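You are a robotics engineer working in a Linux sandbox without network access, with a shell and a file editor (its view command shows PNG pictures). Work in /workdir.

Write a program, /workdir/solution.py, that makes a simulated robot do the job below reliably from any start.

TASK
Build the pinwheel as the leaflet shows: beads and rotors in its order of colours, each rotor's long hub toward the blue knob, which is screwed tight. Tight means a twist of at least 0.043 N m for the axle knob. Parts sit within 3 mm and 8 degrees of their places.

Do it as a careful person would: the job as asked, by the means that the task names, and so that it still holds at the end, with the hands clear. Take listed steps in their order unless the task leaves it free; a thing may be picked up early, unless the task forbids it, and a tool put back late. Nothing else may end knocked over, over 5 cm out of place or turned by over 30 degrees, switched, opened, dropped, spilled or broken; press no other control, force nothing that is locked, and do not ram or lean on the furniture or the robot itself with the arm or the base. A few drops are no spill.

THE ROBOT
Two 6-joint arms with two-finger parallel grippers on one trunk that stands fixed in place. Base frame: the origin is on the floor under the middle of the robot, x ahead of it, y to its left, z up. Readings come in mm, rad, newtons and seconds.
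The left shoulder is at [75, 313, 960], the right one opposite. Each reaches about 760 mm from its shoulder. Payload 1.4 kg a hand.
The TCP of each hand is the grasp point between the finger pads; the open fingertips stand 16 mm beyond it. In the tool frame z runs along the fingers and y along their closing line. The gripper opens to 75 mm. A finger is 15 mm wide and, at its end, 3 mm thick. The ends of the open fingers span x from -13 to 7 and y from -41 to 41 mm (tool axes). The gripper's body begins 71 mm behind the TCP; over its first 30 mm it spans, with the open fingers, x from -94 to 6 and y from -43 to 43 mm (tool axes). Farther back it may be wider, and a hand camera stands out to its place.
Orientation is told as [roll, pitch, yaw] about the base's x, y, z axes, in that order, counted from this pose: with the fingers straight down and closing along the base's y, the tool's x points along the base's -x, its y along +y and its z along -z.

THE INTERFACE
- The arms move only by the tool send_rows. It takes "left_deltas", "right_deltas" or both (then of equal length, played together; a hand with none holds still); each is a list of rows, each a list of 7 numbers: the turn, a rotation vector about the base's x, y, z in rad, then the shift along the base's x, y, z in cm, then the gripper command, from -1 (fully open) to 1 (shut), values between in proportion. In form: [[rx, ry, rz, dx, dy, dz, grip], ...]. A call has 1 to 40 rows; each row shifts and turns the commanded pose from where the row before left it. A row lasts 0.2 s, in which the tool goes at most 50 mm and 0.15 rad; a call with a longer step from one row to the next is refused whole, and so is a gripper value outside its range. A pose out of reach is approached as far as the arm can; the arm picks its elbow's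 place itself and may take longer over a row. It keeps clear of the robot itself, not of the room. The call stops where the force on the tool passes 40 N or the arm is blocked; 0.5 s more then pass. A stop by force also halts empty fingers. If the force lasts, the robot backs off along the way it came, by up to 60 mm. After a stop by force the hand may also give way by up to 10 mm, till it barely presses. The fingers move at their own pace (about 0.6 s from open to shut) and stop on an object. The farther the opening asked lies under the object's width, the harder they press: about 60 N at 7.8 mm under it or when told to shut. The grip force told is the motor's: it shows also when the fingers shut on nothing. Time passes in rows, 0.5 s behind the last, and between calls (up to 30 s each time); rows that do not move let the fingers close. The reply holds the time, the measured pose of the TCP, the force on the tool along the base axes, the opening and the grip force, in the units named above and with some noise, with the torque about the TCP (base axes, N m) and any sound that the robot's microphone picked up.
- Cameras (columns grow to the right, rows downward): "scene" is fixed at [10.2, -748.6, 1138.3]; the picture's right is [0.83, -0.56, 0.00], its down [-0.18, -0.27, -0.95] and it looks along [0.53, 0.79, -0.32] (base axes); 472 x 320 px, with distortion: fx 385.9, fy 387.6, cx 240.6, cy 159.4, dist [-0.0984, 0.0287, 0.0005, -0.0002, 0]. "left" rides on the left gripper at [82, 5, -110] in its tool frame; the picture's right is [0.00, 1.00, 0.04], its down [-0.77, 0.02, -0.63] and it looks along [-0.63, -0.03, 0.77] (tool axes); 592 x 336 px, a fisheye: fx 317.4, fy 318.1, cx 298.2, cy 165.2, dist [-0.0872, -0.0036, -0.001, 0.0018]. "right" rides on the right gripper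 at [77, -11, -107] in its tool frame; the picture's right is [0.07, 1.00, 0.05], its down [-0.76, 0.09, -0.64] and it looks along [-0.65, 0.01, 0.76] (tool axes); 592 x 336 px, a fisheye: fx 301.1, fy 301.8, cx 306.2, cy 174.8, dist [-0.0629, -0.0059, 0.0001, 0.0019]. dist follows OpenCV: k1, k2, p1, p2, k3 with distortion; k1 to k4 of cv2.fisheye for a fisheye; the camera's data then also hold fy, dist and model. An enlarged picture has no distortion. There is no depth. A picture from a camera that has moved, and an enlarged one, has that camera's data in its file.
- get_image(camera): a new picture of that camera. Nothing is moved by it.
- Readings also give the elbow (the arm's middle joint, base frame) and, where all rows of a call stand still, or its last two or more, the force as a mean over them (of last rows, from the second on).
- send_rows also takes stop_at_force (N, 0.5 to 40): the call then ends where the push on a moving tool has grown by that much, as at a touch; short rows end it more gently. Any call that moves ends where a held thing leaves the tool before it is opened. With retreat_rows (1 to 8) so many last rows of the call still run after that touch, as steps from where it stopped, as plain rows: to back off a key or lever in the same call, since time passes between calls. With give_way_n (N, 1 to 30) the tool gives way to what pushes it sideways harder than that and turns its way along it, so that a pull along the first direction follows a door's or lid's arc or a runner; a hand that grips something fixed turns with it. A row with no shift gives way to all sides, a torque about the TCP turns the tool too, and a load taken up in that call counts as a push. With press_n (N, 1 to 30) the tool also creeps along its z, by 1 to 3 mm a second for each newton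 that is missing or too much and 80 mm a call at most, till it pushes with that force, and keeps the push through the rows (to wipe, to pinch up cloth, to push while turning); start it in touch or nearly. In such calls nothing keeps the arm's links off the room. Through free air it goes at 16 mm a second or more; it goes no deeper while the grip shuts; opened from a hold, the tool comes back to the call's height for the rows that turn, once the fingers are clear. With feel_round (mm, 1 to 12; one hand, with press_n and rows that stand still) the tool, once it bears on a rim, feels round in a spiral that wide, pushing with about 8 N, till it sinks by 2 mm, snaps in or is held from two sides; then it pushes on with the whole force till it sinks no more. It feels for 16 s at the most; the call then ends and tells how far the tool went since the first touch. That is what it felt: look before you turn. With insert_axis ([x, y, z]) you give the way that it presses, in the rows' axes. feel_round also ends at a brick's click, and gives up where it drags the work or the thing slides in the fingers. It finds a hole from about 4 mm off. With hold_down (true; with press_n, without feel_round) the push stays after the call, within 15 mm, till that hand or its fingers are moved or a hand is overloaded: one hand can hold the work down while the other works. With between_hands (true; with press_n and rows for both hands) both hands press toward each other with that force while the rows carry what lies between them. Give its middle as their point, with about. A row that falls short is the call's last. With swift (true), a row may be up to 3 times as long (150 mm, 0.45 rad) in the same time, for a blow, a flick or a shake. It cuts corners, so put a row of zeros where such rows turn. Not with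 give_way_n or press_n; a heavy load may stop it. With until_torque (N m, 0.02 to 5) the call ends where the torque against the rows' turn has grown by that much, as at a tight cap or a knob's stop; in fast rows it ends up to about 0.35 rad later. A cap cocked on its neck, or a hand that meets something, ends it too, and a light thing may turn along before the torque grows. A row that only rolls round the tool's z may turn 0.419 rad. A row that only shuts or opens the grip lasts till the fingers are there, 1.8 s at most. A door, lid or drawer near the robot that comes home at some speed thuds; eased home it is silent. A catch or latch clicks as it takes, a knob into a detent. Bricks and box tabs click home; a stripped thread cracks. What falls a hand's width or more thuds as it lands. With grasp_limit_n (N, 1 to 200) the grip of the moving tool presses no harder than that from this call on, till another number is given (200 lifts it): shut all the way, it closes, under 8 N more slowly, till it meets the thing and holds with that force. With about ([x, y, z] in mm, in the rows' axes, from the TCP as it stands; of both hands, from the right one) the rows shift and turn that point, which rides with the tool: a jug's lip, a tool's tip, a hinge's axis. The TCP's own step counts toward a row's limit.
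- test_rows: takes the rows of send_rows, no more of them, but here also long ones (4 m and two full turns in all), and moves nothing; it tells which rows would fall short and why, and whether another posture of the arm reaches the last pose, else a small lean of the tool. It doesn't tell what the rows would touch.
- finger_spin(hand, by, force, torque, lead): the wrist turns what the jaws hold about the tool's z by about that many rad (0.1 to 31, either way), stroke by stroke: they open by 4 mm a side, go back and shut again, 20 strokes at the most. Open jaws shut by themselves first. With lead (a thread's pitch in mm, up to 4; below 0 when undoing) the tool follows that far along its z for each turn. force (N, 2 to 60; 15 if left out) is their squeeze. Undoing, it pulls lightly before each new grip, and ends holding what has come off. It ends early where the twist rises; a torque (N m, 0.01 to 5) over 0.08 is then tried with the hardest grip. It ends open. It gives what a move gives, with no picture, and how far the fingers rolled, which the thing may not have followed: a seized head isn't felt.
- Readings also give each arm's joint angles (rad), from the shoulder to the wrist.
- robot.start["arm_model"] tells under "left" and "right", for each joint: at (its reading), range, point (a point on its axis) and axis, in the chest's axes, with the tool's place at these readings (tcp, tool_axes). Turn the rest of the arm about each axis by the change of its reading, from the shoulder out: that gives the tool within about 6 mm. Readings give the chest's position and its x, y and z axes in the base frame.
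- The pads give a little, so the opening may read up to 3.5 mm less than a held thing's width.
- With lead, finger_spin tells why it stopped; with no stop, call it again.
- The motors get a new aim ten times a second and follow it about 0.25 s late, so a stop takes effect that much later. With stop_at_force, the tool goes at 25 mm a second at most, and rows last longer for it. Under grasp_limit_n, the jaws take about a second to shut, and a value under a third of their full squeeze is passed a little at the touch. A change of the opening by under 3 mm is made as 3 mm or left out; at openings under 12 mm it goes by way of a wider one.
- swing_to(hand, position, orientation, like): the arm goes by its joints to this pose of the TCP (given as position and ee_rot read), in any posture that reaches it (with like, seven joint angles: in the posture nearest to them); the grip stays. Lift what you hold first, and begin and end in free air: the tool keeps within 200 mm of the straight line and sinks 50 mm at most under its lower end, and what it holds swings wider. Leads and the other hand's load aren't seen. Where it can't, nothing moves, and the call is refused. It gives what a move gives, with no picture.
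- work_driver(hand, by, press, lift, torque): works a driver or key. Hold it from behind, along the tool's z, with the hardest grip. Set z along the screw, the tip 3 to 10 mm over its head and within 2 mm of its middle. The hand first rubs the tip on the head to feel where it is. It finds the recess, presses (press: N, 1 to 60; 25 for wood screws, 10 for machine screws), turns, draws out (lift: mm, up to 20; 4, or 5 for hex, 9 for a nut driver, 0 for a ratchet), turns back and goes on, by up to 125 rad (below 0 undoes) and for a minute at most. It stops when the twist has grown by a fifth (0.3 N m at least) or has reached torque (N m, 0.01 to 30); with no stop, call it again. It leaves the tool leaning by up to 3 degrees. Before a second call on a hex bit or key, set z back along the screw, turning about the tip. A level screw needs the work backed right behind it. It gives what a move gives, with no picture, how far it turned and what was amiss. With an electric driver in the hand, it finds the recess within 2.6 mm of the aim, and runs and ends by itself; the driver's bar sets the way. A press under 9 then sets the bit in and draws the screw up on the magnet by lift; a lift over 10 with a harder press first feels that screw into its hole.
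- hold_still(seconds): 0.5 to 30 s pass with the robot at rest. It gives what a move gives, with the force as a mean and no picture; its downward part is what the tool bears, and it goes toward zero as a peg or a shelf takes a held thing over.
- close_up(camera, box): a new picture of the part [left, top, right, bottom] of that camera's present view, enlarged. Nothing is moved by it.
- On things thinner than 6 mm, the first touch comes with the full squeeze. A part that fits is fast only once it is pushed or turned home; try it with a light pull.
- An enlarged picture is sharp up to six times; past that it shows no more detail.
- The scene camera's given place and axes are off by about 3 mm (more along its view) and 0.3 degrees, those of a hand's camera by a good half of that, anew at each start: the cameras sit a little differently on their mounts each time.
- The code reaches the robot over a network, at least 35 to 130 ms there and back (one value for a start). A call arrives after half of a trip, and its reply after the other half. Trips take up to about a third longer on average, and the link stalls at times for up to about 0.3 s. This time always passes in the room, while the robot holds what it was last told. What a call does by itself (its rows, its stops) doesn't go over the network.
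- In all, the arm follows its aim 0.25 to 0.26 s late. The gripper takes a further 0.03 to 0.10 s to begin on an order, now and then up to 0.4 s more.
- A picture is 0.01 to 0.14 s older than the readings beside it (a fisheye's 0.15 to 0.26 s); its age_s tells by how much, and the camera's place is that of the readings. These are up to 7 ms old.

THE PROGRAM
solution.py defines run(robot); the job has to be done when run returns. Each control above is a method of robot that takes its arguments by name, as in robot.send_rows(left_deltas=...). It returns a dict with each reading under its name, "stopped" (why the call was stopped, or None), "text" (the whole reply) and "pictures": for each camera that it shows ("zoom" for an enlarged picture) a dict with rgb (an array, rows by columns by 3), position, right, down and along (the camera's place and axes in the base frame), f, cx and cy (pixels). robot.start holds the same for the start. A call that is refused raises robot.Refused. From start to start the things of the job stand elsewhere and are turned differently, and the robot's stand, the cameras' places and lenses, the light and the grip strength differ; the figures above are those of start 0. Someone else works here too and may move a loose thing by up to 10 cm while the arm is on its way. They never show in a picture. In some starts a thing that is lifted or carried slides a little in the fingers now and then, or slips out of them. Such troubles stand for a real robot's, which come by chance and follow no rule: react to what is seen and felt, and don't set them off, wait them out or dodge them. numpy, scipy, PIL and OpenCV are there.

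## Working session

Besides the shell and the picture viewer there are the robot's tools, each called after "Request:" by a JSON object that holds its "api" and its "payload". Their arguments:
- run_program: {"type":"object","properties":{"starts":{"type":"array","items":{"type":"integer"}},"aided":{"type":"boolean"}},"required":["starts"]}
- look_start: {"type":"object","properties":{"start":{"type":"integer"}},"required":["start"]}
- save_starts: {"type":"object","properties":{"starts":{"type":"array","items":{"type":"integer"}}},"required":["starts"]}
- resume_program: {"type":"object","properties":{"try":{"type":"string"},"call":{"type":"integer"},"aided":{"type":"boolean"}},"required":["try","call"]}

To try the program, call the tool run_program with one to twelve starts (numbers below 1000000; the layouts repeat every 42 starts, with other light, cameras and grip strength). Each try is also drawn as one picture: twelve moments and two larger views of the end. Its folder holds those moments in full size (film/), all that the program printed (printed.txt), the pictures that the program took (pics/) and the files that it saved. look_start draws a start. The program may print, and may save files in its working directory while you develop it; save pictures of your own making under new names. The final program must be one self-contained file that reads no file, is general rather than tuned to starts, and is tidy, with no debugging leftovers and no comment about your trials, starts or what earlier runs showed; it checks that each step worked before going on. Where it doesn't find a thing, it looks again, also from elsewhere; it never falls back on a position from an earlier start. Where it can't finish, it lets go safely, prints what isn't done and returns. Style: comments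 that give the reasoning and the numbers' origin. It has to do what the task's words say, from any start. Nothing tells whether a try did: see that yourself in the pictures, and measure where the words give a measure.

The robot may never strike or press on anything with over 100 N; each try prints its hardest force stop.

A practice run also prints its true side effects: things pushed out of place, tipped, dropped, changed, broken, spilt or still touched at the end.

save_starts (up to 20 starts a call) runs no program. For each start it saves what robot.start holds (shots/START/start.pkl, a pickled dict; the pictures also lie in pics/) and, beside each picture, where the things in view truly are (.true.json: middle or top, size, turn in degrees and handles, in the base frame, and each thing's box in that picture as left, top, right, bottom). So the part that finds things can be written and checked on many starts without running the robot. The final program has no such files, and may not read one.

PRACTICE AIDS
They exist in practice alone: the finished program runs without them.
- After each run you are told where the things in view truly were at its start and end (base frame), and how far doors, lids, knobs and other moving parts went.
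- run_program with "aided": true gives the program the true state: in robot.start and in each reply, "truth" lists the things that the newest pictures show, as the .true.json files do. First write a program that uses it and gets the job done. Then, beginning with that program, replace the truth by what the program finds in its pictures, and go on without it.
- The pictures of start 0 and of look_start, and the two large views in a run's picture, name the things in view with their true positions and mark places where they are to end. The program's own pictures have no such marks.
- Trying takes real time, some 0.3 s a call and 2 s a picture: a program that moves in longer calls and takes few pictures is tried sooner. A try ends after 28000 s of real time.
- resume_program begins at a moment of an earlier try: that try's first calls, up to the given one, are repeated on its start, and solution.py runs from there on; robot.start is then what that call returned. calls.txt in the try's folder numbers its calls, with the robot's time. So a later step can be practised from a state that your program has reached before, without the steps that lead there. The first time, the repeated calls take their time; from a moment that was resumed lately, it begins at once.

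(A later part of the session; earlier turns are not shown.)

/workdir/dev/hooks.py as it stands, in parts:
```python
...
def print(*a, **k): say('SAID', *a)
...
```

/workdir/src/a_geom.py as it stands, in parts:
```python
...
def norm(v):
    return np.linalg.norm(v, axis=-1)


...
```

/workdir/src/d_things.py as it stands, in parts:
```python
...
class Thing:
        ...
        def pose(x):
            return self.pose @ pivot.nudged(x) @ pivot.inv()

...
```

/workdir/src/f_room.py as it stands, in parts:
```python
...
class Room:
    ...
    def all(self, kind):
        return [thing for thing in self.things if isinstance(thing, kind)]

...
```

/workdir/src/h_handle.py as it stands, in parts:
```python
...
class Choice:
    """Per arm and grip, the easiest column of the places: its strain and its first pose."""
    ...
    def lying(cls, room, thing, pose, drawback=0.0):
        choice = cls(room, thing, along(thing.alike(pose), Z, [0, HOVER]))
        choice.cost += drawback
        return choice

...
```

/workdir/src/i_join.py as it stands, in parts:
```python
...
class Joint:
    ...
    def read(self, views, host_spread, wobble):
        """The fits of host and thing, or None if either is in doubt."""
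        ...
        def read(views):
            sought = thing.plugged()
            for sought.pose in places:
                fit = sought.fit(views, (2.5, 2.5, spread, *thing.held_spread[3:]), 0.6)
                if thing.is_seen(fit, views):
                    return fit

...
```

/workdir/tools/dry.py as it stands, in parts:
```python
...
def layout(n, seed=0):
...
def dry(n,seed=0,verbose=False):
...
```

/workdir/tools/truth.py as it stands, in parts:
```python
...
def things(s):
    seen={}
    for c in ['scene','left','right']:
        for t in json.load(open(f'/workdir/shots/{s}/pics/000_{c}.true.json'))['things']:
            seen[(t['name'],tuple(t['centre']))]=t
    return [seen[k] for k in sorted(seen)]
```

```bash
cd /workdir; cat src/f_room.py src/i_join.py
```

```text
# ---------------------------------------------------------------- keeping clear

class Room:
    """The two arms and all that is known to stand round them."""

    def __init__(self, robot):
        self.left, self.right = self.arms = Arm(robot, "left"), Arm(robot, "right")
        self.unknown = []   # space in which things may be that we don't know of
        self.table = 0.0    # its height
        self.things = []
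        self.built = []     # those of the things that make up the pinwheel so far

    def other(self, arm):
        return self.left if arm is self.right else self.right

    def holder(self):
        return next((arm for arm in self.arms if arm.held), None)

    def move_built(self, part, pose):
        """Gives a part of the pinwheel its new pose; the parts that came after it go along."""
        move, part.pose = pose @ part.pose.inv(), pose
        for thing in self.built[self.built.index(part) + 1:]:
            thing.pose = move @ thing.pose

    def frame(self):
        """The robot's own beam, mast and shoulders, as the cameras show them."""
        middle = (self.left.stand.p + self.right.stand.p) / 2
        return ([hull(middle + corners((-160, -450, -900), (102, 450, -62))), hull(middle + corners((-190, -60, -70), (-72, 60, 800)))]
                + [hull(arm.base(drum(55, -65, 80))) for arm in self.arms])

    def all(self, kind):
        return [thing for thing in self.things if isinstance(thing, kind)]

    def floor(self, points):
        """The height of the table or tray under the points."""
        return self.table + Tray.floor * np.any([tray.holds(points) for tray in self.all(Tray)], 0)

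    def layer(self, height):
        """The table and all that is up to so high over it, as a solid."""
        return hull(corners((150, -2000, -50), (2000, 2000, self.table + height)))

    def elbow_room(self, arm):
        """How far from the robot's middle its side is surely free of walls. The table reaches at
        least 580 mm to either side of the foot, and a little beyond whatever lies on it."""
        return max((arm.outward * t.pose.p[1] + (580 if isinstance(t, Foot) else 90) for t in self.things), default=600)

    def solids(self, without=()):
        walls = [hull(corners((-900, self.elbow_room(arm), 0), (2000, 2000, 2000)) * [1, arm.outward, 1]) for arm in self.arms]
        # The table is put a little low, so that fingertips right over it still count as clear.
        return self.frame() + walls + [self.layer(-7)] + [s for t in self.things if t not in without for s in t.solids()]

    def gauge(self, arm, without=(), width=None):
        """A function that tells how clear the arm is at given joints. With a width, it is for
        close work with the fingers that far apart; without, it is for travel as things are now,
        and also minds the load, the other arm and the space kept free for the unknown."""
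        travel, other = width is None, self.other(arm)
        solids = Solids(self.solids((arm.held, *without)) + (self.unknown if travel else []))
        theirs, their_radii = other.balls(other.q, other.width)
        load = outline_points(arm.held, arm.grasp) if travel and arm.held else None

        def clearance(q):
            balls, radii = arm.balls(q, arm.width if travel else width, load)
            gap = solids.distance(balls)
            if travel:
                apart = in_chunks(lambda some: (cdist(some, theirs) - their_radii).min(1), 2000, balls.reshape(-1, 3))
                gap = np.minimum(gap, apart.reshape(gap.shape))
            return (gap - radii).min(-1)
        return clearance

    def route(self, arm, goal, margin):
        """Joints to pass on the way to the goal: straight, or by postures drawn at random. Near
        ends that lie in tight places the margin is let down to what those have."""
        clearance, start = self.gauge(arm), arm.q
        ends = np.array([start, goal])
        at_ends, end_places = clearance(ends), arm.tool(ends).p
        if arm.leeway(goal) < 0 or at_ends[1] < -8:
            raise NoWay(f"the {arm.side} arm can't take that pose")

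        def clear(a, b):
            a, b = np.broadcast_arrays(a, b)
            left = np.arange(len(a))
            for shares in ([0.5], [0.1, 0.25, 0.75, 0.9], np.linspace(0.01, 0.99, int(norm(b - a).max() / 0.04) + 2)):
                if len(left):
                    q = (a[left, None] + np.reshape(shares, (-1, 1)) * (b - a)[left, None]).reshape(-1, 6)
                    need = (np.minimum(0.7 * at_ends, at_ends - 2) + 0.1 * norm(arm.tool(q).p[:, None] - end_places)).min(1)
                    left = left[(clearance(q) > np.minimum(need, 0.8 * margin)).reshape(len(left), -1).all(1)]
                    left = left if len(shares) == 1 else left[:30]
            return left

        def length(path):
            return norm(np.diff(path, axis=0)).sum()

        if len(clear([start], [goal])):
            return [goal]
        out, back = trees = [[start]], [[goal]]     # clear paths from either end
        for wide in (0.25, 0.4, 0.7, 0.3, 0.7, 0.5, 0.7):
            vias = start + np.clip(RANDOM.uniform(-0.3, 1.3, (400, 1)), 0, 1) * (goal - start)
            vias += wide * RANDOM.normal([0, -0.6, -0.4, 0, 0, 0], [0.6, 0.7, 0.7, 1, 0.7, 0.7], vias.shape)
            vias = vias[(clearance(vias) > margin) & (arm.leeway(vias) > 0.05)]
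            vias = vias[np.argsort(norm(vias - start) + norm(vias - goal))]
            for tree in trees if len(vias) else ():
                tips = np.array([path[-1] for path in tree])
                nearest = (cdist(vias, tips) + [length(path) / 2 for path in tree]).argmin(1)
                tree += [tree[nearest[i]] + [vias[i]] for i in clear(tips[nearest], vias)]
            pairs = sorted(itertools.product(out, back), key=lambda two: norm(two[0][-1] - two[1][-1]))[:900]
            pairs.sort(key=lambda two: length(two[0] + two[1][::-1]))
            for i in clear([a[-1] for a, _ in pairs], [b[-1] for _, b in pairs]):
                return pairs[i][0][1:] + pairs[i][1][::-1]
        raise NoWay(f"no clear way for the {arm.side} arm")

    def go(self, arm, goal, margin=20):
        """A joint that has been pushed to the end of its range makes the first rows fall short."""
        for _ in range(3):
            stopped = np.abs(goal - arm.q).max() > 0.03 and arm.follow(self.route(arm, goal, margin), 0.8 if arm.held else 1.0)
            if stopped != FELL_SHORT:
                break
        if stopped:
            raise Trouble(f"the {arm.side} arm was stopped: {stopped}")

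    def rest(self):
        """The arm that is nearer to its rest goes first, and so makes way for the other."""
        for arm in sorted(self.arms, key=lambda arm: abs(arm.q[0] - arm.rest[0])):
            self.go(arm, arm.rest)

    def make_way(self, arm):
        """This arm may have narrowed the gap that the other one came through."""
        other = self.other(arm)
        if self.go_to_first(other, [other.rest]) is None:
            self.go(other, other.rest, 10)

    def go_to_first(self, arm, goals, margin=20):
        """To the first of a few goals that there is a way to; tells which, or None."""
        for i, goal in enumerate(goals[:4]):
            try:
                self.go(arm, goal, margin)
                return i
            except NoWay:
                continue

    def viewpoints(self, arm, points, ways, distances, without=()):
        """Joints at which the arm's camera sees all the points from those ways and distances,
        with the indices of the ways that they belong to."""
        n, middle = len(ways), (points.min(0) + points.max(0)) / 2
        # The fingers fill the lower half of the picture, so the points go into the upper one.
        spot = unit(np.c_[RANDOM.uniform(-0.45, 0.45, n), RANDOM.uniform(-0.4, 0.05, n), np.ones(n)])
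        camera = Pose(rot(ways, RANDOM.uniform(-np.pi, np.pi, n)) @ turn_onto(spot, -ways), middle + ways * distances[:, None])
        q = arm.joints(camera @ arm.mount.inv())
        i = np.flatnonzero((arm.leeway(q) > 0.06) & (q[:, 2] > 55 * DEG))
        i = i[arm.sees(camera[i].inv()(points), 12).all(1)]
        other = self.other(arm)
        i = i[~Solids(self.solids(without) + other.screens(other.pose)).hide(camera.p[i, None], points).any(1)]
        return q[i], i

    def look_from(self, arm, points, way, cone, distance, without=(), margin=20):
        """Takes the camera to where it sees the points from about this way and distance, if it can.
        It strays by up to three times the cone's angle, and goes farther off, where it has to."""
        n = 8000
        stray, farther = 3 * RANDOM.uniform(size=n) ** 1.5, RANDOM.uniform(size=n) ** 2
        ways = turned(rot(unit(np.cross(way, RANDOM.normal(size=(n, 3)))), cone * stray), unit(way))
        q, i = self.viewpoints(arm, points, ways, distance * (1 + 1.5 * farther), without)
        q = q[np.argsort(0.6 * norm(q - arm.q) + stray[i] ** 2 + 3 * farther[i])[:600]]
        return len(q) > 0 and self.go_to_first(arm, q[self.gauge(arm)(q) > margin], margin) is not None

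    def picture(self, arm, around=None, without=(), margin=6):
        view, other = arm.picture(around, margin), self.other(arm)
        view.screens += other.screens(other.pose) + [s for t in self.things if t not in without for s in t.solids()]
        return view


def outline_points(thing, pose):
    """A thing's corners, and points between them on its long sides."""
    points = thing.points(Pose())
    middle = points.mean(0)
    shares = np.linspace(1, 0, int(norm(points - middle).max() / 15) + 1, endpoint=False)
    return pose(np.vstack([middle + share * (points - middle) for share in shares]))


# ---------------------------------------------------------------- joining two parts
# The arm alone gets a part to within 2 to 5 mm of its place. So the other hand's camera looks
# at the part and its host from two sides, and the part's grasp is corrected by what it sees.

def sightlines(room, eye, face, sights, without):
    """Joints, ways and distances from which the camera sees a face. sights are the least and the
    greatest sine of its angle over the face."""
    n = 6000
    ways = turned(face.R, direction(RANDOM.uniform(-np.pi, np.pi, n), np.arcsin(RANDOM.uniform(*sights, n))))
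    far = 150 + 320 * RANDOM.uniform(size=n) ** 2
    q, i = room.viewpoints(eye, face(np.vstack([corners((-6, -6, 0.5), (6, 6, 10)), -4 * Z])), ways, far, without)
    return q, ways[i], far[i]


def from_two_sides(room, eye, face, sights, focus, without, shoot, read):
    """Takes the camera round a face, until read makes sense of what shoot got at two places well
    apart. The newest pictures come first."""
    q, ways, far = sightlines(room, eye, face, sights, without)
    clear = room.gauge(eye)(q) > 25
    q, ways, far = q[clear], ways[clear], far[clear]
    # Best are near views that take in all of the focus, with the table as a plain background,
    # but not from so high that its top glares.
    camera, other = eye.tool(q) @ eye.mount, room.other(eye)
    seen = eye.sees(camera.inv()(focus), 0) & ~Solids(other.screens(other.pose)).hide(camera.p[:, None], focus)
    cost = far / 200 - 5 * seen.mean(1) - np.minimum(ways[:, 2], 0.3) + 3 * np.maximum(ways[:, 2] - 0.7, 0)
    visits = []
    for _ in range(min(5, len(q))):
        partners = [way for way, _ in visits] or ways
        order = np.argsort(cost + 1 / (norm(np.cross(ways[:, None], partners)).max(1) + 0.01) + 0.3 * norm(q - eye.q))
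        went = room.go_to_first(eye, q[order])
        way = ways[order[went or 0]]
        cost += 2 * (angle_between(ways, way) < 0.25)
        if went is not None:
            views = shoot()
            for other_way, other_views in visits:
                result = norm(np.cross(way, other_way)) > 0.4 and read(views + other_views)
                if result:
                    return result
            visits.append((way, views))


class Joint:
    """A held thing on its way onto or into a host. Depths count from the host's mouth."""

    def __init__(self, room, arm, host, spin):
        self.room, self.arm, self.eye = room, arm, room.other(arm)
        self.thing, self.host, self.spin = arm.held, host, spin
        self.sway = np.multiply(host.standing_spread, [2, 1, 0.3, 1, 1, 1])     # the host's spread when it is touched
        self.squint = np.zeros(3)   # how far the watching camera is off, where it stands now

    goal = property(lambda self: self.host.mouth() @ self.spin)
    depth = property(lambda self: -self.goal.inv()(self.thing.pose.p)[2])
    up = property(lambda self: Z - self.goal.z[2] * self.goal.z)    # across the axis, so none on an upright one

    def tool(self, depth, turn=0 * Z):
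        return self.goal @ Pose(rot(turn), -np.multiply.outer(depth, Z)) @ self.arm.grasp.inv()

    def last_free(self, tools, width, leeway=0.03):
        """Up to which of these poses the arm can follow, with the fingers that far apart."""
        q, clearance = self.arm.joints(tools[1:]), self.room.gauge(self.arm, [self.thing], width)
        return np.cumprod((clearance(q) > 0) & (self.arm.leeway(q) > leeway), 0).sum(0)

    def pictures(self):
        """Close-ups of the mouth and of the whole host."""
        frames = self.goal(drum(18, -35, 35)), self.host.focus()
        return [self.room.picture(self.eye, frame, [self.thing, self.host]) for frame in frames]

    def read(self, views, host_spread, wobble):
        """The fits of host and thing, or None if either is in doubt."""
        host = self.host.fit([view.amended(self.thing) for view in views], host_spread, wobble)
        close = [view.amended(self.host, -shift) for view, shift in zip(views, host.shifts)][::2]
        thing = self.thing.fit(close, self.thing.held_spread, wobble / 3)
        if len(close) > 1 and min(thing.shares) < 0.8:  # it may have slid or swivelled between the pads
            slid = self.thing.fit(close, (5, 2, 5, 0.02, 0.12, 0.02), wobble / 3, self.arm.grasp.inv() @ Pose(p=8 * Z))
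            thing = slid if slid.score > 1.1 * thing.score else thing
        if host.share > 0.5 and min(thing.shares) > 0.55:
            return host, thing

    def study(self, host_spread):
        focus = np.vstack([self.host.focus(), self.goal(drum(7, -22, -12)), self.thing.pose(drum(5, 3, 9))])
        fits = from_two_sides(self.room, self.eye, self.goal, self.thing.sights, focus, [self.thing, self.host],
                              self.pictures, lambda views: self.read(views, host_spread, 0.6))
        self.squint = fits[0].shifts[0] if fits else np.zeros(3)
        return fits

    def measure(self):
        """A large correction moves the wrist, with errors of its own, and so calls for another look."""
        for _ in range(3):
            fits = self.study(self.host.standing_spread)
            if not fits:
                raise Trouble(f"the {self.thing} isn't seen at the {self.host}")
            step = self.thing.pose.step_to(fits[1].pose)
            self.room.move_built(self.host, fits[0].pose)
            self.thing.pose = fits[1].pose
            self.arm.grasp = self.arm.pose.inv() @ self.thing.pose
            if self.arm.leeway(self.arm.joints(self.tool(np.array([-10, 15])))).min() < 0:
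                raise Trouble(f"the {self.thing} has turned too far in the fingers")
            if norm(step[:3]) < 7 and norm(step[3:]) < 4 * DEG:
                return
            self.stand_off()

    def glance(self):
        """Where the thing is against the mouth, which it may be pushing aside. One view mostly does."""
        views = [view.amended(None, -self.squint) for view in self.pictures()]
        fits = self.read(views, self.sway, 0) or self.study(self.sway)
        if fits:
            return (self.host.mouth(fits[0].pose) @ self.spin).inv()(fits[1].pose.p)

    def mouth_now(self):
        views = [view.amended(self.thing, -self.squint) for view in self.pictures()]
        return self.host.mouth(self.host.fit(views, self.sway).pose)

    def is_on(self, depth):
        """A part that rides on the rim is off the middle, and only seems a little deep. One that is
        well on may be hidden, but then the arm's readings tell its place well enough."""
        at = self.glance() if depth < 5 else self.mouth_now().inv()(self.thing.pose.p)
        return at is not None and norm(at[:2]) < 8 and -at[2] > max(depth, 0.3 + 0.5 * norm(at[:2]))

    def stand_off(self):
        """Leaves a gap before the mouth that the camera can look into past thing and fingertips."""
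        tool = self.tool(min(-9, self.arm.grasp.inv()(FINGER[:2])[:, 2].min() - 12))
        self.arm.slide(tool, 0.08, False)   # slowly, so that a tilted host doesn't fall back with a jolt
        self.arm.settle(tool, self.arm.grasp.p, 2.5)

    def run_up(self, bite):
        """Each move ends about 0.7 mm off at random. Steps that all go the same way share the same
        friction, so their misses can be averaged. On the level axle, a touch tips the pinwheel up
        and folds the wrist down; a part that comes a little high is helped on by that."""
        arm, point, axis = self.arm, self.arm.grasp.p, self.goal.z
        marks = self.goal.p - np.outer([-15, -10, -7, -4.5, -2, bite], axis) + 0.8 * self.up
        arm.settle(self.tool(-7), point, 5)
        arm.nudge(point, marks[0])
        arm.nudge(point, marks[1])
        for here, there, share in zip(marks[1:], marks[2:], (0.5, 0.4, 0.3, 0.25)):
            step = there - here + share * (here - self.thing.pose.p)
            arm.creep(point, np.linspace(0, step, int(norm(step) / 1.5) + 2)[1:])

    def stir(self, point, radii):
        """Takes a point of the tool round the axis, in circles that pass through these radii."""
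        turns = np.arange(1, 8 * len(radii) + 9) / 8
        circles = direction(2 * np.pi * turns) * np.interp(turns, range(len(radii) + 2), [0, *radii, 0])[:, None]
        self.arm.creep(point, turned(self.goal.R, circles))

    def coax(self, depth):
        """Whether the thing is that deep, if need be after stirring it off a rim or shoulder. The
        host goes along for the first 3 mm or so."""
        if self.is_on(depth):
            return True
        self.stir(self.arm.grasp.p, (2.7, 4.1, 5.5))
        return self.is_on(depth)

    def enter(self, least, go_on):
        """Just in, which does no harm if it misses; then go_on takes it so deep that there is no doubt."""
        for _ in range(10):
            self.measure()
            self.run_up(3.5)
            if self.coax(least) and go_on():
                return
            self.stand_off()
        raise Trouble(f"the {self.thing} doesn't go onto the {self.host}")

    def inspect(self, depth, spread):
        """How deep the thing really sits, now that it is free of the fingers."""
        room, thing = self.room, self.thing
        places = [self.goal.shifted((short - depth) * self.goal.z) for short in (0, 2.5 * spread)]
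        focus = np.vstack([place(thing.pose.inv()(thing.focus())) for place in places])
        thing.pose = places[0]
        top = thing.pose @ Pose(p=thing.height * thing.scale * Z)

        def read(views):
            sought = thing.plugged()
            for sought.pose in places:
                fit = sought.fit(views, (2.5, 2.5, spread, *thing.held_spread[3:]), 0.6)
                if thing.is_seen(fit, views):
                    return fit

        for eye in self.arm, self.eye:
            room.make_way(eye)
            fit = from_two_sides(room, eye, top, (0.25, 0.85), focus, [thing, self.host],
                                 lambda: [room.picture(eye, focus, [thing], 15)], read)
            if fit:
                thing.pose = fit.pose
                return self.depth
        raise Lost(f"the {thing} isn't seen on the {self.host}")

    def complete(self, depth):
        """Tells whether the thing got that deep."""
        try:
            self.room.go(self.arm, self.arm.joints(self.tool(-25)))
            self.stand_off()
            self.put_on(depth)
        except Trouble:
            at = self.goal.inv()(self.thing.pose.p)
            if norm(at[:2]) > 10 or at[2] > 25:
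                raise
            if at[2] > 0:   # otherwise it is on its host, and safest left there
                self.arm.slide(self.tool(-25))
                raise
        return self.leave(depth)


class Threading(Joint):
    """A loose part. It is slid on as far as the hand can go; its weight or the next part does the rest."""
    WELL_ON, PAST_STEP = 18, 13.5   # the axle's thread ends 10.5 mm deep, in a step of 0.5 mm

    def rock(self):
        """Tilts the thing to every side in turn: 3 degrees lift its bore's edge over the step, and
        8 would jam it. Stirring would only take the loosely standing pinwheel along."""
        sides = direction(np.arange(9) * 45 * DEG)
        tools = self.tool(self.WELL_ON, np.multiply.outer(np.linspace(0, 6 * DEG, 5), sides))
        q = self.arm.joints(tools)
        self.arm.follow([*q[self.last_free(tools, self.thing.width), range(len(sides))], q[0, 0]], 0.3, False)

    def go_on(self):
        self.arm.slide(self.tool(self.WELL_ON), 0.1, False)
        if self.is_on(self.PAST_STEP):
            return True
        self.rock()
        return self.is_on(self.PAST_STEP)

    def put_on(self, depth):
        self.enter(1.2, self.go_on)
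        self.room.make_way(self.arm)
        # The axle gives way upward only, and least near the block, where a short part would bind.
        tools = self.tool(np.linspace(self.depth, min(depth, 7 * self.thing.height), 40)).shifted(self.up)
        self.arm.slide(tools[self.last_free(tools, self.thing.width + 2 * MARGIN)], 0.2, False)

    def leave(self, depth):
        """A bead has to drop home. A part on the axle only has to leave room for the next to get on."""
        drops, left_at = self.goal.z[2] > 0.9, self.depth
        let_go(self.arm, self.thing, (20 + left_at) * self.goal.z)
        seen = self.inspect(depth if drops else left_at, 5)
        self.host.bare = max(seen / Thing.scale - self.thing.height, 11)
        self.thing.pose = self.goal.shifted(-depth * self.goal.z)
        return seen > (depth - 5 if drops else self.thing.height + 4)


class Seating(Joint):
    """A close-fitting square part. From 8 mm on it stands by itself, and mostly drops home when let go."""

    def push(self, depth, most):
        """Pushes a newton harder whenever the thing hardly moves, until it stands still at that
        depth. A square part wedges when the hand is a hair to one side; wiggling frees it."""
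        arm, force, stalls = self.arm, 2, 0
        while stalls < 3 and force <= most:
            was = self.depth
            if arm.lean(self.tool(min(was + 1, depth)), arm.grasp.p, -force * self.goal.z):
                break
            if self.depth < min(was + 1.5, depth - 2) and force > 3:
                self.stir(8 * Z, (2.5, 2.5))
            if self.depth < was + 1.5:
                force, stalls = force + 1, stalls + (self.depth > depth - 2)
        arm.lean(self.tool(min(self.depth, depth)), arm.grasp.p, 0 * Z)

    def put_on(self, depth):
        def go_on():
            self.room.make_way(self.arm)
            self.push(depth, 8)
            return self.depth > 8

        self.enter(0.6, go_on)

    def leave(self, depth):
        arm, thing = self.arm, self.thing
        for most in 8, 12, 16, None:
            let_go(arm, thing, -35 * arm.pose.z)
            home = self.inspect(depth, 2.5) > depth - 2.5
            if home or not most:
                return home
            self.room.make_way(arm)
            seize(self.room, arm, thing, arm.grasp.inv(), -35 * (thing.pose @ arm.grasp.inv()).z)
            self.push(depth, most)


class Screwing(Joint):
    """The knob on the axle's thread. Angles count clockwise from the spin that it came in."""
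    PITCH, CATCH = 1.0, 3.5     # the thread's pitch, and the depth at which it begins
    TURNS = 4, 12   # it has 4.6 turns, and takes more as the pads slip
    # The twist asked for is 0.043 N m, and readings scatter by 0.015. With this grip the pads slip
    # at about 0.15 N m, a third of what would tip the pinwheel over.
    TWIST, SQUEEZE = 0.06, 10
    TRIAL = 12 * DEG    # enough to take up the give of wrist and pinwheel
    tight = False

    twist = property(lambda self: self.arm.moment @ self.goal.z)
    angle = property(lambda self: -heading((self.goal.inv() @ self.thing.pose).x))

    def arc(self):
        """How far the hand can turn to either side."""
        angles = np.outer(np.arange(0, 120, 5) * DEG, [-1, 1])
        tools = self.tool(np.array([[-7], [self.CATCH]]), -np.multiply.outer(angles[:, None], Z))
        return angles[self.last_free(tools, self.thing.width + 2 * MARGIN + 3, 0.06).min(0), [0, 1]]

    def turn(self, start, end, depth, pace, free=False, **options):
        tools = self.tool(depth, -np.outer(np.linspace(start, end, 12), Z))
        return self.arm.follow(self.arm.joints(tools), pace, free, **options)

    def drawn_along(self, before):
        """How far the last spacer and hub have come toward the knob since that picture."""
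        after, axis = self.pictures()[0], self.goal.z
        plane = np.array([axis, unit(np.cross(axis, self.goal.p - after.pose.p))])
        patch = self.goal.p + np.mgrid[-28:-7, -9:10].reshape(2, -1).T @ plane
        shifts = np.mgrid[-8:16:0.5, -6:6.5:0.5].reshape(2, -1).T
        moved = patch + (shifts @ plane)[:, None]
        shown = self.eye.sees(before.pose.inv()(patch), 0) & self.eye.sees(after.pose.inv()(moved), 0)
        change = colour_axes(after.sample(after.project(moved))) - colour_axes(before.sample(before.project(patch)))
        return shifts[(((norm(change[..., 1:]) * shown).sum(1) + 5) / (shown.sum(1) + 5)).argmin(), 0]

    def engage(self):
        """Sets the knob on with a turn, and tries it with a light pull. That has to draw the axle
        along by more than the 5.5 mm of play that the stick has. Gives the angle that it is left at."""
        for _ in range(10):
            self.measure()
            before = self.pictures()[0]
            self.run_up(self.CATCH)
            self.coax(1.2)
            on = min(self.arc()[1], Knob.stroke[1])
            self.turn(0, on, self.CATCH, 0.4)
            self.turn(on, on, -7, 0.06)
            if self.drawn_along(before) > 6.5:
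                self.turn(on, on, self.CATCH, 0.06)
                return on
            self.turn(on, 0, -12, 0.6)  # well clear, since a mere touch might make it catch unnoticed
            self.stand_off()
        raise Trouble("the knob doesn't catch the thread")

    def release(self):
        self.arm.grip(self.thing.width + 2 * MARGIN + 3)
        self.arm.grasp = Pose(self.arm.grasp.R, (-3, 0, 5) - 7 * self.arm.grasp.z)  # in the middle of the pads from now on

    def resistance(self, angle, depth):
        """The twist that the knob withstands: the reading after a little more turning, less that
        after the same move with open fingers, which is the wrist's own friction."""
        self.turn(angle, angle + self.TRIAL, depth, 0.3)
        gripping = self.twist
        self.release()
        self.turn(angle + self.TRIAL, angle, depth, 0.6)
        self.turn(angle, angle + self.TRIAL, depth, 0.3)
        return gripping - self.twist

    def put_on(self, seat):
        """Stroke by stroke, until the knob has withstood the twist twice running."""
        angle, turns, withstood = self.engage(), 0.0, 0
        self.room.make_way(self.arm)
        start, end = self.arc() - (0, self.TRIAL)
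        self.release()
        for _ in range(int(self.TURNS[1] * 2 * np.pi / max(end - start, self.TRIAL))):
            depth = min(self.CATCH + self.PITCH * turns, seat)
            self.turn(angle, start, depth, 1.0, True)
            self.arm.grip(0, grasp_limit_n=self.SQUEEZE)
            stopped = self.turn(start, start + self.TRIAL if withstood else end, depth, 0.9, until_torque=self.TWIST + 0.01)
            angle = np.clip(self.angle, start, end)
            turns += (angle - start) / (2 * np.pi)
            if stopped or turns > self.TURNS[0]:
                withstood = withstood + 1 if self.resistance(angle, depth) > self.TWIST else 0
            else:
                withstood = 0
                self.release()
            self.tight = withstood == 2
            if self.tight:
                break

    def leave(self, seat):
        let_go(self.arm, self.thing, 25 * self.goal.z)
        return self.inspect(seat, 5) > seat - 6 and self.tight  # the pull leaves the stick leaning by up to its play
```

```bash
cd /workdir; cat > /tmp/d5.py <<'E'
import sys; sys.argv=['x']
exec(open('/workdir/tools/dry.py').read())
for seed in (0,2,3):
    room=layout(5,seed)
    k=room.all(Knob)[0]
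    c=Choice.lying(room,k,k.pose)
    print(seed,k.pose.p.round(),c.cost.min(1), [norm((k.pose.p-a.stand.p)[:2]).round() for a in room.arms], room.things[0].pose.p.round())
E
python /tmp/d5.py; nproc
```

```text
0 [ 745. -259.  736.] [ inf 2.63] [np.float64(884.0), np.float64(686.0)] [485.  85. 766.]
2 [ 825. -355.  736.] [inf inf] [np.float64(1007.0), np.float64(766.0)] [542. -29. 766.]
3 [ 772. -304.  736.] [inf inf] [np.float64(934.0), np.float64(712.0)] [516.  43. 766.]
2
```

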